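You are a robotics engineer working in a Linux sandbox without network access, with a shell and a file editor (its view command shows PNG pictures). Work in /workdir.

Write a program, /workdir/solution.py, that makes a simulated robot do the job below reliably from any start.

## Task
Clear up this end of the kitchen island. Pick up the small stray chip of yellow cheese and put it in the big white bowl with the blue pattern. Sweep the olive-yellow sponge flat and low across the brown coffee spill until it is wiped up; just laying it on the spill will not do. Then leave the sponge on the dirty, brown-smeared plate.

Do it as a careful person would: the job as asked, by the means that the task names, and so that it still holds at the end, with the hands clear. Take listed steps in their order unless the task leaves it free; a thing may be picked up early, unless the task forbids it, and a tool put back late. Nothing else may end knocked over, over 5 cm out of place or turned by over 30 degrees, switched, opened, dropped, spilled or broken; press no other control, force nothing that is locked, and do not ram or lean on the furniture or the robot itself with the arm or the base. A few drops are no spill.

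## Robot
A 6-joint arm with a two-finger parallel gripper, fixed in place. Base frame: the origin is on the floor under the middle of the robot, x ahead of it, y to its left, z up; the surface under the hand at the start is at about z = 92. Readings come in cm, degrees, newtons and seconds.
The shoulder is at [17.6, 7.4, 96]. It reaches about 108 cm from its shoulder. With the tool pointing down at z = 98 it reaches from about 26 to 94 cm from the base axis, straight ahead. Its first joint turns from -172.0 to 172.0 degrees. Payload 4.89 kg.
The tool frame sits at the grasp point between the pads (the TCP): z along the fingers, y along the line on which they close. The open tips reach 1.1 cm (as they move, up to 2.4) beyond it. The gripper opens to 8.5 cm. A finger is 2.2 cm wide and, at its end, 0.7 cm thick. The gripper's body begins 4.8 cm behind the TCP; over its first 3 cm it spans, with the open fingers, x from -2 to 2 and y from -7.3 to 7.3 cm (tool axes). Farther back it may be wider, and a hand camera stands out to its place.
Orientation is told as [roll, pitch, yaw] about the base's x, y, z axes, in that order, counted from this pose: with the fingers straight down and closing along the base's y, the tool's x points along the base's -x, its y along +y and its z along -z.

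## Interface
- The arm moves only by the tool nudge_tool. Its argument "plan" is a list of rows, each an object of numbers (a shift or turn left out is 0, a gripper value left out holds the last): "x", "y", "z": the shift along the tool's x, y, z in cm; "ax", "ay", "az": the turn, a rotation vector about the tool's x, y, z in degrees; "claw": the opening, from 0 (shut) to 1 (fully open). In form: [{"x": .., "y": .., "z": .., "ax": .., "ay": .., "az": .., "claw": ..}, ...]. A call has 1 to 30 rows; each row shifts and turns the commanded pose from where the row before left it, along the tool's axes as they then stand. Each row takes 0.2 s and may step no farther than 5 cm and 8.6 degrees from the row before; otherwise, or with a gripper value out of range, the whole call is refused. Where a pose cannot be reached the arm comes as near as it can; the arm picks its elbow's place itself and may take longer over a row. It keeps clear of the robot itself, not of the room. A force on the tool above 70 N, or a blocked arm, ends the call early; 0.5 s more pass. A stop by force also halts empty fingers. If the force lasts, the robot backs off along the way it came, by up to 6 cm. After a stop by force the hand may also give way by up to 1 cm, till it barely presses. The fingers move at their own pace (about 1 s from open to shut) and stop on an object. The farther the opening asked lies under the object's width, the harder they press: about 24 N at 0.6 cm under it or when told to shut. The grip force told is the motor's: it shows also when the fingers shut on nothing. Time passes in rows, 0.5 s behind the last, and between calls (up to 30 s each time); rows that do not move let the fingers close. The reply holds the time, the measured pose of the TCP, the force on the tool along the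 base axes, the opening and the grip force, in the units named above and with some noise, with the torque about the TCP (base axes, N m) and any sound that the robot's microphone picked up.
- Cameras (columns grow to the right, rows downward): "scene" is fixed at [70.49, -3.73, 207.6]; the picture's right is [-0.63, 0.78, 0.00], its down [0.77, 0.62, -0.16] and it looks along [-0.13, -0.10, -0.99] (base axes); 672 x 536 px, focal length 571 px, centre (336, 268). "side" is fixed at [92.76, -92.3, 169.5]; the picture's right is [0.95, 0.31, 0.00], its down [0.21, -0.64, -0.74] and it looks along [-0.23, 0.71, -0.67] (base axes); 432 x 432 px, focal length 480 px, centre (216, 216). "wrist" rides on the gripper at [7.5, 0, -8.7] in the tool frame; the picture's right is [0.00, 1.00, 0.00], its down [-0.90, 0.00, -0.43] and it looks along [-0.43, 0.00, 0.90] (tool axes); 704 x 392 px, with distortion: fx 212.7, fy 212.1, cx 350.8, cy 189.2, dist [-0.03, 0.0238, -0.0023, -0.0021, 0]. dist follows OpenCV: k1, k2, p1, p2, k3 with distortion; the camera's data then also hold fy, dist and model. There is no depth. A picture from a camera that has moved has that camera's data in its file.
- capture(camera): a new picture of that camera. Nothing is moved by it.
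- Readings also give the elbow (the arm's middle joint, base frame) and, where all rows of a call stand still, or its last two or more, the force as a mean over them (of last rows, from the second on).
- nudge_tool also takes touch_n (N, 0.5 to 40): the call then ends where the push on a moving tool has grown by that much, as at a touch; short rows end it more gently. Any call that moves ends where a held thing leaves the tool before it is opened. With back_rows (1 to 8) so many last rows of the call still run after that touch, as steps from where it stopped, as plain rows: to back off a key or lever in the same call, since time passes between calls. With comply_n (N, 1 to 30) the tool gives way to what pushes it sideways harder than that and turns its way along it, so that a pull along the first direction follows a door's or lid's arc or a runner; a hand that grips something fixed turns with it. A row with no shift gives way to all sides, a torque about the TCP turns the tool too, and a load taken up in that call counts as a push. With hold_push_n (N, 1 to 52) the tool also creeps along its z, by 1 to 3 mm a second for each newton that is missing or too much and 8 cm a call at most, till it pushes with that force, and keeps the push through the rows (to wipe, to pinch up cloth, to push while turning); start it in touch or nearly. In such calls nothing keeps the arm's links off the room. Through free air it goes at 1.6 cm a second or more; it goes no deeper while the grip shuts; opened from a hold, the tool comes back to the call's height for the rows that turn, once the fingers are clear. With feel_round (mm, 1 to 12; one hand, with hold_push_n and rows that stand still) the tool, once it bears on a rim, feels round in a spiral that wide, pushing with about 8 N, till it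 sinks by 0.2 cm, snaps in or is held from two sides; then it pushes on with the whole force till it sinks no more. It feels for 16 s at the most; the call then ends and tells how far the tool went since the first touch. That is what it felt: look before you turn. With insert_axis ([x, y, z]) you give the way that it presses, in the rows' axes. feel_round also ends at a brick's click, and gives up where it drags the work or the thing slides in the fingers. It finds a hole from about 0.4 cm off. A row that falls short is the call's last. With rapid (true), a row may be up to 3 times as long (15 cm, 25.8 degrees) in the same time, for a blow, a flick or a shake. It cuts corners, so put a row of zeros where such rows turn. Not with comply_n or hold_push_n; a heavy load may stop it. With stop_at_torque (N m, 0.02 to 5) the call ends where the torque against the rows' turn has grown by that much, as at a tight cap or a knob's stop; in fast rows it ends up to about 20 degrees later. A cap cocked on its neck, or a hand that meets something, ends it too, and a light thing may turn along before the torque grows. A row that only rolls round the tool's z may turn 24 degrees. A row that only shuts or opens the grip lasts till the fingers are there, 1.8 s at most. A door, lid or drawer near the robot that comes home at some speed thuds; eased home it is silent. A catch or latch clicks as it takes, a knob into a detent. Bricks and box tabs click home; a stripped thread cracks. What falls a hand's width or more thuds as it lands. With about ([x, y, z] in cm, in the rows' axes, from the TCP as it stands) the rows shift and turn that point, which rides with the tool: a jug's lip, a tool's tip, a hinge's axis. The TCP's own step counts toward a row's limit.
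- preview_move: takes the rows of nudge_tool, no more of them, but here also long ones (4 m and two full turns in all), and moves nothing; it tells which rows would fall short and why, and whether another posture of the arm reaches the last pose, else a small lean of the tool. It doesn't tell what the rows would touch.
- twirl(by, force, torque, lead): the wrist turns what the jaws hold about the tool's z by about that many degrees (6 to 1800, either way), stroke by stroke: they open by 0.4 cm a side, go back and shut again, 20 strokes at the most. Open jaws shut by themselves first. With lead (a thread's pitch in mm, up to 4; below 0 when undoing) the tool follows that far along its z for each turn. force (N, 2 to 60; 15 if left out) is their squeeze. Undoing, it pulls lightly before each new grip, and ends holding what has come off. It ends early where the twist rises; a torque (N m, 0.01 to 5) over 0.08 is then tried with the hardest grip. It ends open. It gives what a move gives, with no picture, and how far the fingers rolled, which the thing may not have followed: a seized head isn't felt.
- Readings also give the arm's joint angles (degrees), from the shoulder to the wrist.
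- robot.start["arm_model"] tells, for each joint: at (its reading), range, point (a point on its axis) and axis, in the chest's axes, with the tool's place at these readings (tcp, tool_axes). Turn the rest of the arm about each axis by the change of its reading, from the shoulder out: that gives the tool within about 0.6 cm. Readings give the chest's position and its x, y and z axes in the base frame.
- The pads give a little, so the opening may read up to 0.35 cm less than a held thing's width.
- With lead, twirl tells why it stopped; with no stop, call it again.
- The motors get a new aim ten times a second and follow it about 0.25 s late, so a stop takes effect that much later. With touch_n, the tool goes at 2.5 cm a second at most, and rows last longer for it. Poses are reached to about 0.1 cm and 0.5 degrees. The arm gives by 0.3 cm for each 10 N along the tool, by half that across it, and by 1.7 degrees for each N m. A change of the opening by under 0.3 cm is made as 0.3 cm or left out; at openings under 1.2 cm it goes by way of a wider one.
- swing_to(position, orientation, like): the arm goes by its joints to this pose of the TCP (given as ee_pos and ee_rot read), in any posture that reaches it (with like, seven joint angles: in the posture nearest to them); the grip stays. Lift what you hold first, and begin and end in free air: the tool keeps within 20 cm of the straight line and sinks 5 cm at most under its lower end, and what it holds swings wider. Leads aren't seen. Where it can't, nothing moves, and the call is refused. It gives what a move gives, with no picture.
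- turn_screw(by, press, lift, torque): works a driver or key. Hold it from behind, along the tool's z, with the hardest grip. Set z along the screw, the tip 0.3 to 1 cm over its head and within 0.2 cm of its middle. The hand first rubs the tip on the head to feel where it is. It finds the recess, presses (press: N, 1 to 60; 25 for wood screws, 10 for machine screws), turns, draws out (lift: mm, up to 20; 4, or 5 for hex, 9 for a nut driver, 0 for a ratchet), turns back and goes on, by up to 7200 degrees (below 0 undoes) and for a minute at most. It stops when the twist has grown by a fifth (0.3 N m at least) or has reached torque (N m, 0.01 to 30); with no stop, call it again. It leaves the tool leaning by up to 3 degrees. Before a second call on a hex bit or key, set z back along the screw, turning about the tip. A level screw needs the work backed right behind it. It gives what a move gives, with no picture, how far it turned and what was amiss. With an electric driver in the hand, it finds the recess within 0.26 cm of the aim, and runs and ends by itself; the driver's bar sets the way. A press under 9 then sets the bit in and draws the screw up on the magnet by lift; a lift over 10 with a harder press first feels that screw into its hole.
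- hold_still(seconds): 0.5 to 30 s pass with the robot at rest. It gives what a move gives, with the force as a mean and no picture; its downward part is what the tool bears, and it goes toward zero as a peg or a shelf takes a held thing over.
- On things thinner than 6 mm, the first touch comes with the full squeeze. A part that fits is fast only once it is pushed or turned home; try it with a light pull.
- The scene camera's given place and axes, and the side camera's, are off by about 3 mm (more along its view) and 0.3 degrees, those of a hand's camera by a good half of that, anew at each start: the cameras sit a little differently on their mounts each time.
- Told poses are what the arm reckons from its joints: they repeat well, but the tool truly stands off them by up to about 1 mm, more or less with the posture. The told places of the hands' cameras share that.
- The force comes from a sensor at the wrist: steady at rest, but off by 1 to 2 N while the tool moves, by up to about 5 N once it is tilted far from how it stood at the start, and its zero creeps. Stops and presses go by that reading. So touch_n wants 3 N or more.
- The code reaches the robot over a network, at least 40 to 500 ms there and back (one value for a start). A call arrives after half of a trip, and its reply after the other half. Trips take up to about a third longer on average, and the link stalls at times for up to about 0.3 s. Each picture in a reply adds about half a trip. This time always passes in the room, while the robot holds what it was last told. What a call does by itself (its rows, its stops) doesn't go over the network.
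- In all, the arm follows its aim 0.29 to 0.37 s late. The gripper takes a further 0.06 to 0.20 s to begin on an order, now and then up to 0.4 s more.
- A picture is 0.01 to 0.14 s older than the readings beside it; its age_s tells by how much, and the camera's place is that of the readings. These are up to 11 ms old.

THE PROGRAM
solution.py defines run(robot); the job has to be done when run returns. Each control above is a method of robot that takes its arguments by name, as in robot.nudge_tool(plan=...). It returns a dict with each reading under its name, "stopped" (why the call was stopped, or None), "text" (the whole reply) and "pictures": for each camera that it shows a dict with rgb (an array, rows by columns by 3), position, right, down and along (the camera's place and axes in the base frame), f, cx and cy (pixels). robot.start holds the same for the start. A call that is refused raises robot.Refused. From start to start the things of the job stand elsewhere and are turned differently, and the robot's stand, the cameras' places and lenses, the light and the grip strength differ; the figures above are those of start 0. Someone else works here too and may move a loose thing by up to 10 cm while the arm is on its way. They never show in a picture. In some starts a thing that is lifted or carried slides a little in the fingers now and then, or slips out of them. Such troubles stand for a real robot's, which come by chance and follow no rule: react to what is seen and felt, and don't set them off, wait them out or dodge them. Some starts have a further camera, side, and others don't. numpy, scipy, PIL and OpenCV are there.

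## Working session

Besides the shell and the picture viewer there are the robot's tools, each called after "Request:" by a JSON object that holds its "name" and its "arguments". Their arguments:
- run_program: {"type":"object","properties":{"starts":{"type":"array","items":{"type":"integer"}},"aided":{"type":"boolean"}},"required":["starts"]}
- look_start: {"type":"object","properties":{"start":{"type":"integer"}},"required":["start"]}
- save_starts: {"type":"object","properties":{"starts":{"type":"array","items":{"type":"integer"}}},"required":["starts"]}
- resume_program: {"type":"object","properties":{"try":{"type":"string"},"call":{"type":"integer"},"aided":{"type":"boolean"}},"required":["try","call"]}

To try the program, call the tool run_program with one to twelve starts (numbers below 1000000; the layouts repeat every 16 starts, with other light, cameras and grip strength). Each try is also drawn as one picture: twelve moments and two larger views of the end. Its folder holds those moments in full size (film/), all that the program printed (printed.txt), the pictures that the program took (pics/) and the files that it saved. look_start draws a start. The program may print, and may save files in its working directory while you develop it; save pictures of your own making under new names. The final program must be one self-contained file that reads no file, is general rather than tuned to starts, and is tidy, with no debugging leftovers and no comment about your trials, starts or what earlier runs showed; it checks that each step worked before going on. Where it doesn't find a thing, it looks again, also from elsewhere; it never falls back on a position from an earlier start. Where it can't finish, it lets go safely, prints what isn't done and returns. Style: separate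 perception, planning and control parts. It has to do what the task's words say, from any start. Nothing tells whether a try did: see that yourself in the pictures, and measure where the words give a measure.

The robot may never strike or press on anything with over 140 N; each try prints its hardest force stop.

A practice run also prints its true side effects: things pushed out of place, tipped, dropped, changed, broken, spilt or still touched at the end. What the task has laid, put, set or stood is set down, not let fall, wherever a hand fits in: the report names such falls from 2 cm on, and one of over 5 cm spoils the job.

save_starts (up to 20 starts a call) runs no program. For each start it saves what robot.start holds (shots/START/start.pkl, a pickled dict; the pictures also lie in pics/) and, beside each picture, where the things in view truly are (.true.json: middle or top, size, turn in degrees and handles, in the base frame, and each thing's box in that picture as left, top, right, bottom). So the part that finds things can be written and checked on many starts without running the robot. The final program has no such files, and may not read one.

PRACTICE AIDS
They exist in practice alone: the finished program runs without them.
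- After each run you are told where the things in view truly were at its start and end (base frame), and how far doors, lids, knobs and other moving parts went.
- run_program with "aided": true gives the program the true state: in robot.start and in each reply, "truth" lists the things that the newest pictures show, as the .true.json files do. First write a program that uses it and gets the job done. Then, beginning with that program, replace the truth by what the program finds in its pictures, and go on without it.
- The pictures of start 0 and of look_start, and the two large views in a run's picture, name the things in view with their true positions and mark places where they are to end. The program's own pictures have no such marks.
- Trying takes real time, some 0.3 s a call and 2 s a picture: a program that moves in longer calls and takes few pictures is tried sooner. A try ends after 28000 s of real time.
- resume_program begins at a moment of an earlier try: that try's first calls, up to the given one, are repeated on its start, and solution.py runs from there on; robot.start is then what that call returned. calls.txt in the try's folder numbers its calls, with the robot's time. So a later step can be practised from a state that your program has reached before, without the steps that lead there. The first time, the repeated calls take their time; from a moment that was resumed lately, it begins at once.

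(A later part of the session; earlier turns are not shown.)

Request:
{"name": "run_program", "arguments": {"starts": [12,0,4,7], "aided": true}}

```text
start 12: the program ran to its end; ended at 129 s after 54 calls; force stops 0; side effects: none; picture: runs/008_start12/film.png
truly, at the start (base frame, cm): hard cheese middle [7.6, -82.8, 93.0], turned 123.0 degrees; patterned bowl middle [40.9, -100.4, 96.3], turned -6.0 degrees; sponge middle [49.5, -42.4, 93.6]; supper plate middle [48.1, -20.5, 93.0], turned -54.0 degrees
truly, at the end (base frame, cm): hard cheese middle [39.8, -97.7, 93.6], turned 23.0 degrees; patterned bowl middle [40.9, -100.4, 96.3], turned -6.0 degrees; sponge middle [48.2, -20.5, 94.5]; supper plate middle [48.1, -20.5, 93.0], turned -54.0 degrees
2.4, 93.6] -> [19.2, -46.9, 103.8] 
   sight plate none
36 ['wipe_spill', 'travel'] 8 t 76.8 [22.37, -36.33, 97.31] [0.1, -0.3, -150.3] F [-0.5, 0.0, 0.0] gap 4.2 4.6 q 125.6 65.0  
37 ['wipe_spill', 'feel_toward'] 9 t 79.2 [22.34, -36.34, 95.68] [0.1, -0.3, -150.3] F [-0.2, 0.5, 1.7] gap 4.23 5.1 q 127.3 64.9 stopped in row 8: the force on the tool changed by as much as was aske 
wipe z 95.28 2
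38 ['wipe_spill', 'straight'] 30 t 86.2 [22.71, -36.23, 95.41] [0.3, 0.0, -150.2] F [-0.8, -2.1, 4.0] gap 4.23 6.2 q 127.7 65.3  
39 ['wipe_spill', 'straight'] 30 t 93.2 [25.63, -34.62, 95.33] [0.4, 0.1, -150.1] F [0.9, -2.3, 4.1] gap 4.23 6.1 q 127.9 69.9  
   truth sponge [19.2, -46.9, 103.8] -> [25.7, -34.8, 93.6] 
41 ['wipe_spill', 'straight'] 30 t 100.6 [22.67, -36.86, 95.36] [0.4, 0.1, -150.2] F [0.8, -2.4, 4.0] gap 4.23 5.3 q 127.0 65.0  
42 ['wipe_spill', 'straight'] 30 t 107.5 [26.35, -35.85, 95.37] [0.4, 0.1, -150.2] F [1.3, -2.2, 4.0] gap 4.23 6.0 q 126.0 70.6  
43 ['wipe_spill', 'straight'] 2 t 108.9 [25.58, -34.64, 95.35] [0.4, 0.1, -150.1] F [0.8, -1.8, 3.9] gap 4.23 5.5 q 127.9 69.8  
44 ['wipe_spill', 'travel'] 10 t 111.8 [19.52, -46.59, 105.9] [-0.1, 0.1, -152.1] F [-0.3, 0.1, -0.1] gap 4.2 4.5 q 104.5 62.2  
   truth sponge [25.7, -34.8, 93.6] -> [19.5, -46.6, 103.7] 
wipe_spill True
46 ['look_closely', 'travel'] 10 t 115.3 [45.32, -26.33, 107.98] [0.0, 0.1, -116.1] F [-0.3, -0.1, 0.2] gap 4.2 4.6 q 103.6 65.8  
   truth sponge [19.5, -46.6, 103.7] -> [45.3, -26.4, 105.8] 
   sight plate 212 err [-0.1  -0.09]   doubt 0.51
48 ['leave_sponge_on_plate', 'travel'] 8 t 118.5 [48.16, -20.51, 99.11] [0.0, 0.2, -116.2] F [-0.4, 0.4, 0.1] gap 4.2 4.8 q 114.4 73.5  
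   truth sponge [45.3, -26.4, 105.8] -> [48.1, -20.6, 96.9] 
50 ['leave_sponge_on_plate', 'feel_toward'] 11 t 121.7 [48.17, -20.54, 96.55] [0.0, 0.2, -116.2] F [-0.2, 0.2, 1.8] gap 4.23 5.7 q 117.0 73.5 stopped in row 10: the force on the tool changed by as much as was ask 
51 ['release', 'set_gap'] 1 t 123.4 [48.17, -20.54, 96.57] [0.0, 0.2, -116.2] F [-0.4, 0.1, 0.1] gap 7.46 0.1 q 116.9 73.5  
52 ['look_closely', 'travel'] 9 t 126.2 [44.82, -27.29, 107.02] [0.1, 0.3, -116.2] F [-0.1, 0.2, 0.1] gap 7.46 0.0 q 104.6 64.5  
   truth sponge [48.1, -20.6, 96.9] -> [48.2, -20.5, 94.5] 
   sight sponge 212 err [-0.09 -0.05] dyaw 0.2 (8.6, 5.6, 3.2) doubt 0.44
leave_sponge_on_plate True
54 ['travel'] 5 t 128.6 [44.83, -27.24, 117.92] [0.1, 0.2, -116.2] F [-0.5, -0.2, -0.4] gap 7.46 0.1 q 89.2 64.6

start 0: the program ran to its end; ended at 113 s after 55 calls; force stops 0; side effects: none; picture: runs/008_start0/film.png
truly, at the start (base frame, cm): hard cheese middle [75.0, -52.8, 93.0], turned 47.0 degrees; patterned bowl middle [88.0, -32.7, 96.3], turned 117.0 degrees; sponge middle [65.0, -5.0, 93.6]; supper plate middle [45.2, 1.1, 93.0], turned -71.0 degrees
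truly, at the end (base frame, cm): hard cheese middle [86.2, -32.1, 93.6], turned -18.0 degrees; patterned bowl middle [88.0, -32.7, 96.3], turned 117.0 degrees; sponge middle [45.2, 1.0, 94.5]; supper plate middle [45.2, 1.1, 93.0], turned -71.0 degrees
7.25] [0.0, 0.0, -90.0] F [-0.1, -0.2, 0.6] gap 4.26 4.8 q 123.7 39.5  
37 ['wipe_spill', 'feel_toward'] 9 t 66.2 [41.24, -21.64, 95.66] [0.1, 0.0, -90.0] F [0.2, 0.2, 1.3] gap 4.29 5.2 q 125.3 39.5 stopped in row 8: the force on the tool changed by as much as was aske 
wipe z 95.25999999999999 2
38 ['wipe_spill', 'straight'] 30 t 72.9 [41.84, -21.72, 95.36] [0.3, -0.1, -90.0] F [1.8, -0.1, 3.6] gap 4.29 5.9 q 125.1 40.0  
39 ['wipe_spill', 'straight'] 30 t 79.6 [45.6, -18.45, 95.39] [0.3, 0.0, -90.0] F [2.0, -0.3, 2.8] gap 4.29 5.5 q 122.7 47.0  
40 ['wipe_spill', 'straight'] 4 t 81.1 [41.35, -18.5, 95.36] [0.3, -0.1, -90.0] F [2.1, -0.3, 3.6] gap 4.29 6.2 q 127.7 42.6  
   truth sponge [46.2, -28.3, 103.8] -> [41.5, -18.6, 93.6] 
42 ['wipe_spill', 'straight'] 30 t 87.9 [44.21, -21.76, 95.37] [0.3, 0.0, -90.0] F [1.9, -0.3, 3.1] gap 4.29 5.7 q 122.3 42.4  
43 ['wipe_spill', 'straight'] 30 t 94.6 [48.42, -18.49, 95.36] [0.4, 0.0, -90.0] F [2.1, -0.5, 3.1] gap 4.29 6.0 q 119.2 49.5  
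44 ['wipe_spill', 'straight'] 6 t 96.5 [41.33, -18.53, 95.4] [0.3, -0.1, -89.9] F [1.9, -0.1, 3.1] gap 4.29 5.9 q 127.6 42.5  
45 ['wipe_spill', 'travel'] 10 t 99.2 [45.6, -28.9, 105.95] [0.1, 0.1, -114.3] F [-0.2, -0.2, -0.4] gap 4.26 4.9 q 103.9 62.2  
   truth sponge [41.5, -18.6, 93.6] -> [45.6, -29.0, 103.8] 
wipe_spill True
47 ['look_closely', 'travel'] 8 t 101.6 [45.4, -5.43, 107.97] [-0.1, 0.0, -88.7] F [-0.1, -0.3, -0.1] gap 4.26 5.1 q 112.5 61.2  
   truth sponge [45.6, -29.0, 103.8] -> [45.4, -5.5, 105.8] 
   sight plate 212 err [ 0.27 -0.31]   doubt 0.48
49 ['leave_sponge_on_plate', 'travel'] 8 t 104.2 [45.25, 1.07, 99.14] [-0.1, 0.1, -88.7] F [-0.3, 0.1, 0.2] gap 4.26 4.4 q 124.1 70.3  
   truth sponge [45.4, -5.5, 105.8] -> [45.2, 1.0, 97.0] 
51 ['leave_sponge_on_plate', 'feel_toward'] 11 t 106.9 [45.24, 1.09, 96.48] [-0.1, 0.1, -88.7] F [-0.4, -0.3, 1.5] gap 4.29 5.6 q 127.0 70.3 stopped in row 10: the force on the tool changed by as much as was ask 
52 ['release', 'set_gap'] 1 t 108.4 [45.24, 1.09, 96.49] [-0.1, 0.1, -88.7] F [-0.4, 0.1, 0.2] gap 7.49 0.0 q 127.0 70.3  
53 ['look_closely', 'travel'] 9 t 110.9 [45.42, -6.47, 107.06] [-0.1, 0.2, -88.7] F [0.2, 0.1, 0.6] gap 7.49 0.1 q 113.5 59.7  
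   truth sponge [45.2, 1.0, 97.0] -> [45.2, 1.0, 94.5] 
   sight sponge 212 err [ 0.19 -0.21] dyaw 0.2 (8.6, 5.6, 3.2) doubt 0.41
leave_sponge_on_plate True
55 ['travel'] 5 t 112.7 [45.38, -6.43, 118.04] [-0.1, 0.0, -88.7] F [-0.1, -0.1, -0.5] gap 7.49 0.1 q 97.6 59.8

start 4: the program ran to its end; ended at 130 s after 55 calls; force stops 0; side effects: none; picture: runs/008_start4/film.png
truly, at the start (base frame, cm): hard cheese middle [49.8, -55.5, 93.0], turned -23.0 degrees; patterned bowl middle [97.9, -33.6, 96.3], turned -170.0 degrees; sponge middle [70.0, -5.0, 93.6]; supper plate middle [54.4, -1.3, 93.0], turned -78.0 degrees
truly, at the end (base frame, cm): hard cheese middle [96.3, -33.2, 93.6], turned -107.0 degrees; patterned bowl middle [97.9, -33.6, 96.3], turned -170.0 degrees; sponge middle [54.4, -1.4, 94.5]; supper plate middle [54.4, -1.3, 93.0], turned -78.0 degrees
 t 76.3 [45.86, -20.73, 97.31] [0.0, 0.0, -90.3] F [0.3, 0.0, -0.1] gap 4.23 5.6 q 118.9 45.4  
37 ['wipe_spill', 'feel_toward'] 9 t 78.7 [45.84, -20.75, 95.67] [0.0, 0.0, -90.3] F [0.1, 0.3, 1.2] gap 4.28 5.0 q 120.5 45.4 stopped in row 8: the force on the tool changed by as much as was aske 
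wipe z 95.27 2
38 ['wipe_spill', 'straight'] 30 t 85.7 [46.33, -20.81, 95.35] [0.3, 0.0, -90.3] F [2.4, 0.3, 4.0] gap 4.32 6.0 q 120.4 45.7  
39 ['wipe_spill', 'straight'] 30 t 92.7 [48.7, -17.8, 95.41] [0.3, 0.0, -90.3] F [2.2, -0.2, 3.3] gap 4.28 6.3 q 119.1 50.7  
40 ['wipe_spill', 'straight'] 3 t 94.3 [45.86, -17.85, 95.4] [0.3, 0.0, -90.3] F [1.9, 0.0, 3.6] gap 4.28 5.8 q 122.7 48.2  
   truth sponge [50.9, -29.0, 103.9] -> [46.0, -17.9, 93.6] 
42 ['wipe_spill', 'straight'] 30 t 101.8 [47.27, -20.83, 95.39] [0.3, 0.0, -90.3] F [2.2, 0.1, 3.5] gap 4.28 6.0 q 119.2 46.6  
43 ['wipe_spill', 'straight'] 30 t 108.8 [50.13, -17.83, 95.39] [0.3, 0.0, -90.3] F [2.4, 0.2, 3.7] gap 4.32 6.1 q 117.3 51.9  
44 ['wipe_spill', 'straight'] 4 t 110.6 [45.83, -17.81, 95.41] [0.3, 0.0, -90.3] F [2.1, 0.4, 3.4] gap 4.28 5.9 q 122.7 48.3  
45 ['wipe_spill', 'travel'] 9 t 113.4 [50.6, -28.7, 105.98] [-0.1, 0.0, -111.7] F [0.1, 0.3, -0.3] gap 4.23 5.3 q 98.0 64.3  
   truth sponge [46.0, -17.9, 93.6] -> [50.6, -28.8, 103.8] 
wipe_spill True
47 ['look_closely', 'travel'] 7 t 116.3 [54.21, -7.75, 107.95] [0.1, -0.1, -91.5] F [0.5, -0.1, -0.2] gap 4.23 5.0 q 101.7 66.5  
   truth sponge [50.6, -28.8, 103.8] -> [54.2, -7.9, 105.8] 
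   sight plate 212 err [-0.29  0.25]   doubt 0.55
49 ['leave_sponge_on_plate', 'travel'] 8 t 119.5 [54.41, -1.23, 99.11] [0.1, 0.0, -91.6] F [0.1, 0.0, 0.2] gap 4.23 4.6 q 112.3 74.0  
   truth sponge [54.2, -7.9, 105.8] -> [54.4, -1.4, 96.9] 
51 ['leave_sponge_on_plate', 'feel_toward'] 11 t 122.9 [54.39, -1.25, 96.56] [0.1, 0.0, -91.6] F [0.4, 0.0, 1.5] gap 4.28 5.5 q 114.8 74.0 stopped in row 10: the force on the tool changed by as much as was ask 
52 ['release', 'set_gap'] 1 t 124.7 [54.39, -1.24, 96.52] [0.1, 0.0, -91.6] F [0.2, -0.3, 0.4] gap 7.4 0.0 q 114.9 74.0  
53 ['look_closely', 'travel'] 9 t 127.5 [54.17, -8.77, 106.92] [0.1, 0.1, -91.6] F [0.3, -0.1, 0.0] gap 7.4 0.0 q 102.8 65.4  
   truth sponge [54.4, -1.4, 96.9] -> [54.4, -1.4, 94.5] 
   sight sponge 212 err [-0.22  0.29] dyaw -0.2 (8.6, 5.6, 3.2) doubt 0.40
leave_sponge_on_plate True
55 ['travel'] 5 t 130.0 [54.13, -8.73, 117.92] [0.1, 0.0, -91.6] F [0.3, 0.0, -0.3] gap 7.4 0.1 q 87.4 65.4

start 7: the program ran to its end; ended at 123 s after 54 calls; force stops 0; side effects: none; picture: runs/008_start7/film.png
truly, at the start (base frame, cm): hard cheese middle [75.1, -44.3, 93.0], turned -88.0 degrees; patterned bowl middle [102.0, -43.8, 96.3], turned 72.0 degrees; sponge middle [70.0, -10.0, 93.6]; supper plate middle [68.2, 18.0, 93.0], turned 164.0 degrees
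truly, at the end (base frame, cm): hard cheese middle [99.1, -42.6, 93.6], turned 159.0 degrees; patterned bowl middle [102.0, -43.8, 96.3], turned 72.0 degrees; sponge middle [68.2, 18.0, 94.5]; supper plate middle [68.2, 18.0, 93.0], turned 163.0 degrees; wooden cooking spoon middle [102.4, 18.6, 109.7], turned -155.0 degrees; ribbed mug middle [98.7, 1.9, 98.9], turned 35.0 degrees; stoneware spoon jug middle [102.0, 20.0, 105.3], turned -160.0 degrees; skimmer middle [106.9, 23.6, 110.6], turned 24.0 degrees; wooden trivet middle [104.5, 21.0, 94.5], turned -180.0 degrees; terracotta trivet middle [104.5, 21.0, 92.9], turned -180.0 degrees; black tray middle [102.0, -5.0, 92.8], turned -180.0 degrees
truly, parts that move: pop-up plug slides from 0 (shut) to 6 (open) mm: 0 at the start, 0 to 0 on the way, 0 at the end
9.8 [46.15, -26.57, 97.21] [0.0, 0.0, -89.8] F [0.1, -0.4, -0.5] gap 4.25 5.4 q 114.5 40.2  
36 ['wipe_spill', 'feel_toward'] 9 t 72.2 [46.15, -26.58, 95.59] [0.0, -0.1, -89.8] F [0.5, 0.0, 1.6] gap 4.25 5.6 q 116.0 40.2 stopped in row 8: the force on the tool changed by as much as was aske 
wipe z 95.19 2
37 ['wipe_spill', 'straight'] 30 t 79.0 [46.8, -26.55, 95.27] [0.3, -0.1, -89.8] F [3.6, 0.0, 3.3] gap 4.29 6.2 q 115.8 40.7  
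38 ['wipe_spill', 'straight'] 30 t 85.8 [50.57, -23.15, 95.29] [0.3, -0.1, -89.8] F [3.2, 0.3, 2.8] gap 4.29 6.3 q 113.5 46.8  
39 ['wipe_spill', 'straight'] 4 t 87.4 [46.31, -23.15, 95.28] [0.3, -0.1, -89.8] F [3.8, -0.1, 2.7] gap 4.29 6.5 q 118.9 43.1  
   truth sponge [49.7, -33.4, 103.9] -> [46.5, -23.2, 93.6] 
41 ['wipe_spill', 'straight'] 30 t 94.6 [49.12, -26.5, 95.3] [0.3, -0.1, -89.8] F [2.9, 0.4, 2.9] gap 4.29 6.0 q 112.9 42.7  
42 ['wipe_spill', 'straight'] 30 t 101.4 [53.4, -23.1, 95.3] [0.3, -0.1, -89.8] F [2.4, 0.5, 2.7] gap 4.29 6.1 q 109.7 49.0  
43 ['wipe_spill', 'straight'] 6 t 103.4 [46.31, -23.18, 95.3] [0.3, -0.1, -89.8] F [3.2, 0.4, 3.2] gap 4.29 5.9 q 118.9 43.0  
44 ['wipe_spill', 'travel'] 10 t 106.3 [50.21, -33.75, 105.97] [-0.1, 0.3, -117.0] F [0.3, 1.0, -0.6] gap 4.25 5.2 q 94.0 65.6  
   truth sponge [46.5, -23.2, 93.6] -> [50.2, -33.7, 103.8] 
wipe_spill True
46 ['look_closely', 'travel'] 14 t 110.2 [69.94, 11.8, 107.91] [-0.2, 0.2, -73.8] F [0.6, -0.5, -1.0] gap 4.25 4.9 q 75.2 72.3  
   truth sponge [50.2, -33.7, 103.8] -> [70.0, 11.8, 105.8] 
   sight plate 212 err [ 0.13 -0.2 ]   doubt 0.55
48 ['leave_sponge_on_plate', 'travel'] 8 t 113.0 [68.17, 17.99, 99.1] [0.2, 0.1, -73.9] F [0.6, 0.1, -0.2] gap 4.25 4.6 q 85.9 78.0  
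   truth sponge [70.0, 11.8, 105.8] -> [68.2, 18.0, 97.0] 
50 ['leave_sponge_on_plate', 'feel_toward'] 11 t 116.2 [68.24, 18.02, 96.41] [0.2, 0.1, -73.9] F [0.8, -0.2, 1.2] gap 4.25 5.6 q 88.2 78.0 stopped in row 10: the force on the tool changed by as much as was ask 
51 ['release', 'set_gap'] 1 t 117.8 [68.12, 18.0, 96.31] [0.2, 0.1, -73.9] F [0.9, 0.4, -1.0] gap 7.44 0.1 q 88.5 78.0  
52 ['look_closely', 'travel'] 9 t 120.5 [70.22, 10.79, 106.95] [0.2, 0.2, -73.9] F [0.9, 0.8, -0.9] gap 7.44 0.1 q 76.6 71.4  
   truth sponge [68.2, 18.0, 97.0] -> [68.2, 18.0, 94.5] 
   sight sponge 212 err [-0.03 -0.1 ] dyaw 0.4 (8.6, 5.6, 3.2) doubt 0.42
leave_sponge_on_plate True
54 ['travel'] 5 t 122.7 [70.21, 10.83, 117.93] [0.0, 0.0, -73.8] F [0.8, -0.2, -1.2] gap 7.44 0.1 q 59.9 71.5
```

```bash
cd /workdir && ls dev tmp runs && cat dev/build.sh && cat dev/p1_head.py dev/p2_perception.py
```

```text
dev:
base.py
build.sh
harness.py
p1_head.py
p2_perception.py
p3_planning.py
p4_control.py

runs:
004_start10
005_start10
006_start10
007_start13
008_start0
008_start12
008_start4
008_start7

tmp:
a.png
b.png
col.py
data.py
dbg.py
evalp.py
fit.py
m0.png
m1.png
m2.png
m3.png
mont.py
pk.py
testplan.py
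#!/bin/bash
# usage: build.sh final | dev USE_TRUTH VERBOSE NO_SIDE [extra]
cd /workdir
cat dev/p1_head.py dev/p2_perception.py dev/p3_planning.py dev/p4_control.py > solution.py
if [ "$1" = dev ]; then echo "USE_TRUTH, VERBOSE, NO_SIDE = $2, $3, $4" >> solution.py; cat dev/harness.py >> solution.py; [ -n "$5" ] && cat "$5" >> solution.py; fi
python3 -m py_compile solution.py
"""Clears the island: cheese into the bowl, spill wiped up, sponge onto the plate.

Lengths are in cm, angles in degrees and forces in newtons; places are in the base frame.
"""
from dataclasses import dataclass

import cv2
import numpy as np
from scipy.spatial.transform import Rotation

COUNTER_Z = 92.0
CHEESE_SIZE = (2.6, 2.4, 2.0)
SPONGE_SIZE = (8.6, 5.6, 3.2)
UP = np.array([0.0, 0.0, 1.0])


@dataclass(frozen=True)
class Crockery:
    """A round dish: the height of its inside over the counter, from its middle to its edge."""
    radii: tuple
    heights: tuple

    @property
    def radius(self):
        return self.radii[-1]

    @property
    def rim_z(self):
        return COUNTER_Z + self.heights[-1]

    def surface_z(self, distance):
        return COUNTER_Z + np.interp(distance, self.radii, self.heights, right=0.0)


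BOWL = Crockery(radii=(4.6, 9.1, 10.1, 11.3, 12.0), heights=(0.6, 4.3, 6.4, 8.7, 8.7))
PLATE = Crockery(radii=(6.1, 8.1, 10.0), heights=(0.9, 1.6, 2.0))


def heading(angle):
    """The level unit vector(s) at this angle from the base's x axis."""
    angle = np.radians(angle)
    return np.stack([np.cos(angle), np.sin(angle)], axis=-1)


def bearing(vector):
    return float(np.degrees(np.arctan2(vector[1], vector[0])))


def length(vectors):
    return np.linalg.norm(vectors, axis=-1)


def at_height(xy, z):
    xy = np.asarray(xy, float)[..., :2]
    return np.concatenate([xy, np.full(xy.shape[:-1] + (1,), float(z))], axis=-1)


# ------------------------------------------------------------------------------------------
# Perception
# ------------------------------------------------------------------------------------------

WORK_RANGE = (28.0, 125.0)
CIRCLE = heading(np.arange(0, 360, 7.5))


@dataclass
class Sighting:
    """Where a thing was seen; of two sightings the one with less doubt counts."""
    xy: np.ndarray
    doubt: float
    yaw: float = 0.0            # of a block's long side
    size: tuple = None          # a block's length, width and height as it lies
    outline: np.ndarray = None  # of a spill


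def in_work_range(xy):
    distance = length(xy)
    return (distance > WORK_RANGE[0]) & (distance < WORK_RANGE[1])


class View:
    """A picture with its geometry, and its colours measured against the counter's.

    The three tones are log ratios, zero on the bare counter: brightness, red over green and
    green over blue. So the light and the camera's colour cast drop out.
    """

    def __init__(self, picture):
        self.origin = np.array(picture["position"], float)
        self.axes = np.array([picture[key] for key in ("right", "down", "along")], float)
        self.focal = np.array([picture["f"], picture.get("fy", picture["f"])], float)
        self.centre = np.array([picture["cx"], picture["cy"]], float) - 0.5
        self.lens = np.array(picture.get("dist", np.zeros(5)), float)
        smooth = cv2.GaussianBlur(np.asarray(picture["rgb"], np.float32), (0, 0), 0.7)
        red, green, blue = cv2.split(np.log(smooth + 6.0))
        self.tones = np.dstack([green, red - green, green - blue])
        self.tones -= self._counter_tones()

    def _counter_tones(self):
        steps = np.arange(-WORK_RANGE[1], WORK_RANGE[1], 1.5)
        grid = np.stack(np.meshgrid(steps, steps), axis=-1)
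        tones = self.tones_at(grid[in_work_range(grid)], COUNTER_Z)
        if len(tones) < 50:
            tones = self.tones.reshape(-1, 3)
        tones = tones[tones[:, 0] >= np.percentile(tones[:, 0], 90) - 0.45]
        return np.median(tones, axis=0)

    def _distort(self, ideal):
        k1, k2, p1, p2, k3 = self.lens[:5]
        x, y = ideal[..., 0], ideal[..., 1]
        r2 = x * x + y * y
        gain = 1 + r2 * (k1 + r2 * (k2 + r2 * k3))
        return np.stack([x * gain + 2 * p1 * x * y + p2 * (r2 + 2 * x * x),
                         y * gain + p1 * (r2 + 2 * y * y) + 2 * p2 * x * y], axis=-1)

    def project(self, points):
        """The pixels of these points, and which of them lie in the picture."""
        local = (points - self.origin) @ self.axes.T
        ideal = np.clip(local[..., :2] / np.maximum(local[..., 2:], 1e-3), -4, 4)
        pixels = self._distort(ideal) * self.focal + self.centre
        limit = np.array(self.tones.shape[1::-1]) - 1
        return pixels, (local[..., 2] > 0) & np.all((pixels >= 0) & (pixels <= limit), axis=-1)

    def on_plane(self, pixels, z):
        """Where the pixels' rays meet the level plane at z (far away, if they don't)."""
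        seen = (np.asarray(pixels, float) - self.centre) / self.focal
        ideal = seen.copy()
        for _ in range(20):
            ideal += 0.5 * (seen - self._distort(ideal))
        rays = at_height(ideal, 1.0) @ self.axes
        scale = (self.origin[2] - z) / np.maximum(-rays[..., 2:], 1e-3)
        return self.origin[:2] + rays[..., :2] * scale

    def tones_at(self, xy, z):
        """The tones of those of the places that lie in the picture."""
        pixels, inside = self.project(at_height(xy, z))
        columns, rows = np.round(pixels[inside]).astype(int).T
        return self.tones[rows, columns]

    def pixel_size(self, xy):
        """How much of the counter a pixel covers there."""
        offset = at_height(xy, COUNTER_Z) - self.origin
        return float(length(offset) ** 2 / abs(offset[2]) / self.focal[0])

    def from_above(self, corner, shape, step, z):
        """The tones on the plane at z as a map, rows along y, and where the map is valid."""
        columns, rows = np.meshgrid(np.arange(shape[1]), np.arange(shape[0]))
        pixels, inside = self.project(at_height(np.dstack([columns, rows]) * step + corner, z))
        return cv2.remap(self.tones, pixels.astype(np.float32), None, cv2.INTER_LINEAR,
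                         borderMode=cv2.BORDER_REPLICATE), inside


def is_counter(tones):
    return (tones[..., 0] > -0.65) & (np.abs(tones[..., 1:]).max(axis=-1) < 0.13)


def is_yellow(tones):
    bright, red, yellow = np.moveaxis(tones, -1, 0)
    return (yellow - red > 0.13) & (yellow > 0.17) & (red < 0.24) & (bright > -1.3)


def is_coffee(tones):
    bright, red, yellow = np.moveaxis(tones, -1, 0)
    return (red > 0.24) & (yellow > 0.3) & (bright < -0.3) & (bright > -1.9)


def share(flags):
    return float(np.mean(flags)) if len(flags) else 0.0


def blobs(mask, least_pixels):
    """The convex outline in pixels, and the pixel count, of each patch of the mask."""
    contours, _ = cv2.findContours(mask.astype(np.uint8), cv2.RETR_EXTERNAL,
                                   cv2.CHAIN_APPROX_SIMPLE)
    corners = 0.4 * np.array([[1, 1], [1, -1], [-1, 1], [-1, -1]])
    for contour in contours:
        count = cv2.contourArea(contour) + cv2.arcLength(contour, True) / 2 + 1
        if count >= least_pixels:
            hull = cv2.convexHull((contour + corners).reshape(-1, 2).astype(np.float32))
            yield hull[:, 0], count / cv2.contourArea(hull)


def fit_block(view, hull, size, floor_z):
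    """The place and turn at which a block of this size best fills the outline."""
    outline = view.on_plane(hull, floor_z + size[2])
    middle = (outline.max(axis=0) + outline.min(axis=0)) / 2
    yaws = np.arange(0.0, 180.0, 1.5)
    signs = np.array([[1, 1], [1, -1], [-1, 1], [-1, -1]]) / 2
    top = (middle + signs[:, :1] * size[0] * heading(yaws)[:, None]
           + signs[:, 1:] * size[1] * heading(yaws + 90)[:, None])
    shrink = 1 - size[2] / (view.origin[2] - floor_z)
    corners = np.concatenate([top, view.origin[:2] + (top - view.origin[:2]) * shrink], axis=1)
    excess = (outline @ CIRCLE.T).max(axis=0) - (corners @ CIRCLE.T).max(axis=1)
    shifts = 2 * excess @ CIRCLE / len(CIRCLE)
    misfits = np.sqrt(np.mean((excess - shifts @ CIRCLE.T) ** 2, axis=1))
    best = np.argmin(misfits)
    return Sighting(middle + shifts[best], misfits[best], yaws[best], size)


def find_block(view, size, floor_z=lambda xy: COUNTER_Z, accept=lambda xy: True):
    """The yellow block of this size, lying on any of its faces."""
    long, wide, thin = size
    ways_to_lie = ((long, wide, thin), (long, thin, wide), (wide, thin, long))
    found = []
    for hull, solidity in blobs(is_yellow(view.tones), least_pixels=12):
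        rough = view.on_plane(hull.mean(axis=0), COUNTER_Z + thin)
        if solidity < 0.7 or not in_work_range(rough) or not accept(rough):
            continue
        fits = [fit_block(view, hull, way, floor_z(rough)) for way in ways_to_lie]
        fits[0].doubt *= 0.8
        fit = min(fits, key=lambda sighting: sighting.doubt)
        pixel = view.pixel_size(fit.xy)
        around = view.tones_at(fit.xy + CIRCLE * (0.7 * long + 2.0), COUNTER_Z + thin / 2)
        misfit = fit.doubt / (0.06 * long + 0.7 * pixel)
        if misfit < 1 and share(is_yellow(around)) < 0.15:
            fit.doubt = pixel * (1 + misfit) * (5 - 4 * share(is_counter(around)))
            found.append(fit)
    return min(found, key=lambda sighting: sighting.doubt, default=None)


def rim_votes(view, dish, corner, shape, step):
    """For each place of a map, how much of the dish's rim shows as an edge around it."""
    tones, valid = view.from_above(corner, shape, step, dish.rim_z - 0.1)
    tones = cv2.GaussianBlur(tones * np.float32([1, 2, 2]), (0, 0), 0.8)
    slope = cv2.Sobel(tones, cv2.CV_32F, 1, 0) + 1j * cv2.Sobel(tones, cv2.CV_32F, 0, 1)
    edges = valid * (slope ** 2).sum(axis=2) / ((np.abs(slope) ** 2).sum(axis=2) + 0.1 ** 2)
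    half = int((dish.radius + 1) / step)
    steps = np.arange(-half, half + 1) * step
    offsets = steps + 1j * steps[:, None]
    ring = np.exp(-0.5 * ((np.abs(offsets) - dish.radius + 0.1) / 0.2) ** 2)
    ring = ring / ring.sum() * np.exp(2j * np.angle(offsets))
    return sum(cv2.filter2D(np.float32(part(edges)), -1, np.float32(part(ring)),
                            borderType=cv2.BORDER_CONSTANT) for part in (np.real, np.imag))


def find_dish(view, dish, looks_right, near=None):
    """The dish, by its round rim and its colour: anywhere, or within 15 cm of a place."""
    step = 0.25
    if near is None:
        middle, span = view.on_plane(view.centre, COUNTER_Z), 85.0
    else:
        middle, span = near, dish.radius + 16.0
    corner, shape = middle - span, (int(2 * span / step),) * 2
    votes = rim_votes(view, dish, corner, shape, step)
    for _ in range(5):
        _, score, _, peak = cv2.minMaxLoc(votes)
        if score < 0.2:
            break
        xy = corner + step * np.array(peak)
        inside = np.concatenate([xy + CIRCLE * dish.radius * part for part in (0.3, 0.55, 0.8)])
        tones = view.tones_at(inside, dish.rim_z)
        lit = tones[tones[:, 0] > -0.9]
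        if in_work_range(xy) and len(lit) > 0.3 * len(inside) and looks_right(lit):
            return Sighting(xy, view.pixel_size(xy) / score ** 2)
        cv2.circle(votes, peak, int(4 / step), 0.0, -1)
    return None


def find_bowl(view, near=None):
    return find_dish(view, BOWL, lambda tones: share(tones[:, 1] < 0.12) > 0.7, near)


def find_plate(view, near=None):
    def smeared(tones):
        return share((tones[:, 1] > 0.06) & ~is_coffee(tones) & ~is_yellow(tones)) > 0.3

    return find_dish(view, PLATE, smeared, near)


def find_spill(view, near=None):
    """The brown puddle that lies on the bare counter."""
    mask = cv2.morphologyEx(is_coffee(view.tones).astype(np.uint8), cv2.MORPH_CLOSE,
                            np.ones((3, 3), np.uint8))
    found = []
    for hull, solidity in blobs(mask, least_pixels=40):
        outline = view.on_plane(hull, COUNTER_Z)
        xy, radius = cv2.minEnclosingCircle(outline.astype(np.float32))
        xy = np.array(xy)
        if not in_work_range(xy) or (near is not None and length(xy - near) > 8):
            continue
        area = cv2.contourArea(outline.astype(np.float32))
        if solidity < 0.5 or not 2.5 < radius < 9 or area < 1.2 * radius ** 2:
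            continue
        border = outline + 1.5 * (outline - xy) / length(outline - xy)[:, None]
        bare = np.count_nonzero(is_counter(view.tones_at(border, COUNTER_Z))) / len(border)
        if bare > 0.7:
            found.append(Sighting(xy, view.pixel_size(xy) * (10 - 9 * bare), outline=outline))
    return min(found, key=lambda sighting: sighting.doubt, default=None)


def most_trusted(sightings):
    """The best of the sightings that most agree with each other."""
    def backing(seen):
        return sum(1 / other.doubt for other in sightings if length(other.xy - seen.xy) < 3)

    return max(sightings, key=lambda seen: backing(seen) + 1 / seen.doubt)
```

```bash
cd /workdir && cat dev/p3_planning.py
```

```text
# ------------------------------------------------------------------------------------------
# Planning
# ------------------------------------------------------------------------------------------

FULL_GAP = 8.5
CAMERA_OFFSET = 7.5     # along the tool's x
ELBOW_BEND = 14.0       # the least that is left at the end of the reach
ROLL_LIMIT = 172.0      # of the last joint
HOVER = 5.0             # the straight part of the way down to a grasp


@dataclass(frozen=True)
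class Pose:
    position: np.ndarray
    axes: np.ndarray    # the tool's x, y and z as columns

    def shifted(self, offset):
        return Pose(self.position + offset, self.axes)

    def at(self, z):
        return Pose(at_height(self.position, z), self.axes)

    def to_base(self, points):
        return self.position + points @ self.axes.T

    def to_tool(self, points):
        return (points - self.position) @ self.axes


def hand_axes(camera_side, lean=0.0):
    """Fingers down, the camera at this bearing; a lean swings the tips toward that bearing."""
    ahead = at_height(heading(camera_side), 0.0)
    cos, sin = np.cos(np.radians(lean)), np.sin(np.radians(lean))
    x, z = cos * ahead + sin * UP, sin * ahead - cos * UP
    return np.column_stack([x, np.cross(z, x), z])


class Kinematics:
    """The arm's geometry, with the elbow up.

    A posture is (swing, out, up, pitch, yaw, roll): the first joint, where the forearm ends in
    the arm's plane, and the three turns of the wrist. Whatever lies between two postures that
    the arm reaches, it reaches too.
    """

    def __init__(self, start):
        model = start["arm_model"]
        points, axes = np.array(model["point"]), np.array(model["axis"])
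        self.pivot = np.array(start["chest position"]) + points[0]
        upper, fore = (length(np.cross(points[b] - points[a], axes[1]))
                       for a, b in ((1, 3), (3, 4)))
        self.wrist = abs((points[6] - points[4]) @ axes[5])
        self.offset = (points[5] - points[0]) @ axes[1]
        self.hand = (model["tcp"] - points[5]) @ axes[6]
        self.span = np.sqrt(upper ** 2 + fore ** 2
                            + 2 * upper * fore * np.cos(np.radians(ELBOW_BEND)))
        self.easy_span = self.span - 2.0

    def bearing_of(self, xy):
        return bearing(xy[:2] - self.pivot[:2])

    def posture(self, pose):
        x, _, z = pose.axes.T
        centre = pose.position - self.hand * z - self.pivot
        swing = bearing(centre) - np.degrees(np.arcsin(min(1, self.offset / length(centre[:2]))))
        ahead, left = at_height(heading(swing), 0.0), at_height(heading(swing + 90), 0.0)
        link = np.cross(left, z) / length(np.cross(left, z))
        end = centre + self.wrist * link
        return np.array([swing, end @ ahead, end[2], bearing([-link @ ahead, -link[2]]),
                         np.degrees(np.arccos(left @ z)),
                         bearing([link @ x, np.cross(link, x) @ z])])

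    def pose(self, posture):
        swing, out, up, pitch, yaw, roll = posture
        ahead, left = at_height(heading(swing), 0.0), at_height(heading(swing + 90), 0.0)
        link = -heading(pitch) @ [ahead, UP]
        z = heading(yaw) @ [left, np.cross(link, left)]
        x = heading(roll) @ [link, np.cross(z, link)]
        centre = self.pivot + out * ahead + up * UP + self.offset * left - self.wrist * link
        return Pose(centre + self.hand * z, np.column_stack([x, np.cross(z, x), z]))

    def reaches(self, pose):
        _, out, up, _, _, roll = self.posture(pose)
        return np.hypot(out, up) <= self.span and out > 12 and abs(roll) <= ROLL_LIMIT

    def strain(self, pose):
        """How far the arm is stretched beyond an easy reach."""
        return max(length(self.posture(pose)[1:3]) - self.easy_span, 0.0)

    def drawn_in(self, pose):
        """The pose, brought toward the robot until it is in easy reach."""
        posture = self.posture(pose)
        posture[1] = min(posture[1], np.sqrt(self.easy_span ** 2 - posture[2] ** 2))
        return self.pose(posture)


def tip_length(gap):
    """How far the fingertips reach beyond the TCP at this opening."""
    return float(np.interp(gap, (2.4, 4.0, 5.1, 6.5, 7.5, 8.5), (2.43, 2.28, 2.1, 1.8, 1.5, 1.1)))


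def chain(*corners):
    """Closely spaced points on the lines from corner to corner."""
    corners = np.array(corners, float)
    return np.concatenate([np.linspace(a, b, int(length(b - a) / 0.25) + 2)
                           for a, b in zip(corners, corners[1:])])


def hand_outline(gap):
    """Points on the outer edges of the hand, in the tool's axes."""
    tip, pad = tip_length(gap), gap / 2
    knuckle = 6.55 + 0.12 * (gap - 2.4)
    finger = chain((1.1, pad, tip), (1.1, pad + 0.8, tip), (1.1, pad + 0.8, tip - 3.7),
                   (1.15, pad + 3.1, tip - 4.7), (1.15, knuckle, tip - 9.0), (1.15, 3.5, -9.0))
    body = chain((2.0, 2.0, -7.0), (3.75, 1.0, -9.0), (3.75, 1.0, -20.0))
    plug = chain((-3.0, 1.3, -8.4), (-5.35, 1.3, -8.4), (-5.35, 1.3, -13.5))
    camera = chain((5.5, 2.2, -6.7), (9.5, 2.2, -6.7), (9.5, 0.0, -6.7), (9.5, 0.0, -10.7))
    half = np.concatenate([finger, body, finger * [-1, 1, 1], body * [-1, 1, 1], plug, camera])
    return np.concatenate([half, half * [1, -1, 1]])


def block_outline(block, floor_z):
    """Points on the lower and upper edges of a block that lies at this height."""
    along, across = (heading(block.yaw + turn) * side / 2
                     for turn, side in zip((0, 90), block.size))
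    corners = [block.xy + a * along + b * across
               for a, b in ((1, 1), (1, -1), (-1, -1), (-1, 1), (1, 1))]
    return np.concatenate([chain(*at_height(corners, floor_z + up)) for up in (0, block.size[2])])


class Layout(dict):
    """The newest sighting of each thing, by its name."""

    def dishes(self):
        return [(self[name].xy, dish) for name, dish in (("bowl", BOWL), ("plate", PLATE))
                if name in self]

    def floor_z(self, xy):
        """The height of what a small thing lies on at this place."""
        return max([COUNTER_Z] + [float(dish.surface_z(length(xy - middle)))
                                  for middle, dish in self.dishes()
                                  if length(xy - middle) < dish.radius - 1.5])

    def obstacles(self, but=()):
        """What stands on the counter, as upright cylinders: middle, radius and top."""
        cylinders = []
        for name, thing in self.items():
            if name in ("bowl", "plate") and name not in but:
                dish = BOWL if name == "bowl" else PLATE
                cylinders.append((thing.xy, dish.radius, dish.rim_z))
            elif thing.size is not None and name not in but:
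                cylinders.append((thing.xy, np.hypot(*thing.size[:2]) / 2,
                                  self.floor_z(thing.xy) + thing.size[2]))
        return cylinders

    def clearance(self, points, but=()):
        """The least distance of these points from the things on the counter."""
        gaps = [np.maximum(length(points[:, :2] - middle) - radius, points[:, 2] - top).min()
                for middle, radius, top in self.obstacles(but)]
        return min(gaps, default=np.inf)


def plan_view(kinematics, xy, z, beside=0.0):
    """The hand's camera straight over a place, or so far beside it, away from the fingers."""
    side = kinematics.bearing_of(xy) + 90
    position = at_height(xy - heading(side) * (CAMERA_OFFSET + beside), z)
    return kinematics.drawn_in(Pose(position, hand_axes(side)))


def plan_search(kinematics, middle):
    """High poses from which the hand's camera sees the counter around this place."""
    for turn in (0, -25, 25, -45):
        xy = kinematics.pivot[:2] + 55 * heading(kinematics.bearing_of(middle) + turn)
        yield plan_view(kinematics, xy, COUNTER_Z + 36)


@dataclass
class Grip:
    """How a block is taken."""
    open_gap: float
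    shut_gap: float
    tip_height: float   # over what the block lies on
    turns: tuple        # of the camera's side from the block's long side
    leans: tuple


CHEESE_GRIP = Grip(5.2, 1.2, 0.35, (0, 90, 180, 270), (0, 10, -10, 20, -20, 30, -30, 40, 50))
SPONGE_GRIP = Grip(7.4, 4.1, 1.0, (0, 180), (0,))


def plan_grasp(kinematics, layout, name, grip):
    """The grasp of a block that keeps the hand clear of the other things and most upright."""
    block = layout[name]
    floor_z = layout.floor_z(block.xy)
    lies_on = ("plate",) if floor_z > COUNTER_Z else ()
    hand = hand_outline(grip.open_gap)
    tip = tip_length(max(grip.shut_gap, 2.4))
    options = []
    for turn in grip.turns:
        for lean in grip.leans:
            axes = hand_axes(block.yaw + turn, lean)
            tip_z = floor_z + grip.tip_height + 1.1 * abs(axes[2, 0])
            middle = at_height(block.xy, floor_z + block.size[2] / 2)
            depth = tip - (middle[2] - tip_z) / -axes[2, 2]
            pose = Pose(middle - depth * axes[:, 2], axes)
            if kinematics.reaches(pose) and kinematics.reaches(pose.shifted(-HOVER * axes[:, 2])):
                room = layout.clearance(pose.to_base(hand), but=(name,) + lies_on)
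                roll = kinematics.posture(pose)[5]
                options.append((min(room, 1.5) - abs(lean) / 60 - abs(roll - 90) / 1000, pose))
    return max(options, key=lambda option: option[0], default=(None, None))[1]


def plan_into_bowl(kinematics, middle, load):
    """The poses over the bowl and in it from which the load is set down lowest.

    For a far bowl the hand leans outward, the camera on top, and reaches in over the near rim.
    """
    side = kinematics.bearing_of(middle) + 3.5
    outward = at_height(heading(side), 0.0)
    points = np.concatenate([hand_outline(CHEESE_SIZE[1]), load])
    centre = load.mean(axis=0)
    options = []
    for lean in range(0, 66, 2):
        axes = hand_axes(side, lean)
        offsets = (points - centre) @ axes.T
        for short in np.arange(0.0, 9.0, 0.25):
            z = max(np.max(BOWL.surface_z(length(offsets[:, :2] - (short + error) * outward[:2]))
                           - offsets[:, 2]) for error in (-0.3, 0.0, 0.3))
            low = Pose(at_height(middle, z) - short * outward - axes @ centre, axes)
            high = low.shifted((BOWL.rim_z + 4.5 - z) * (UP - 0.3 * outward))
            if kinematics.reaches(low.shifted(0.5 * UP)) and kinematics.reaches(high):
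                options.append((z + 0.03 * short + 0.2 * kinematics.strain(low), high, low))
    return min(options, key=lambda option: option[0], default=(None, None, None))[1:]


def plan_wipe(kinematics, layout, outline, load, start):
    """Strokes across the spill, the sponge's long edge leading, clear of the other things."""
    half_length, half_width = SPONGE_SIZE[0] / 2, SPONGE_SIZE[1] / 2
    points = np.concatenate([hand_outline(SPONGE_GRIP.shut_gap), load])
    z = COUNTER_Z + load[:, 2].max()
    options = []
    for side in range(0, 360, 15):
        axes = hand_axes(side)
        frame = axes[:2, :2]
        spill = outline @ frame - load.mean(axis=0)[:2]
        low, high = spill.min(axis=0), spill.max(axis=0)
        spread = max((high[0] - low[0]) / 2 + 1.8 - half_length, 0.5)
        lanes = (low[0] + high[0]) / 2 + np.linspace(-spread, spread, int(spread / 2.2) + 2)
        steps = np.arange(low[1] - half_width - 0.5, high[1] + half_width + 0.6, 0.5)
        strokes, swept, least_room = [], np.zeros(len(spill), bool), 3.0
        for lane in lanes:
            poses = [Pose(at_height(frame @ (lane, step), z), axes) for step in steps]
            rooms = np.array([layout.clearance(pose.to_base(points), but=("sponge",))
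                              for pose in poses])
            free = np.flatnonzero(rooms > 0.8)
            run = max(np.split(free, np.flatnonzero(np.diff(free) > 1) + 1), key=len)
            if len(run) > 4 and all(kinematics.reaches(poses[end]) for end in run[[0, -1]]):
                strokes.append((poses[run[0]], poses[run[-1]]))
                least_room = min(least_room, rooms.min())
                swept |= ((np.abs(spill[:, 0] - lane) < half_length - 0.3)
                          & (spill[:, 1] > steps[run[0]] - half_width + 0.3)
                          & (spill[:, 1] < steps[run[-1]] + half_width - 0.3))
        if strokes:
            turn = abs(kinematics.posture(strokes[0][0])[5] - kinematics.posture(start)[5])
            options.append((20 * swept.mean() + least_room - spread / 2 - turn / 90, strokes))
    return max(options, key=lambda option: option[0], default=(None, []))[1]
```

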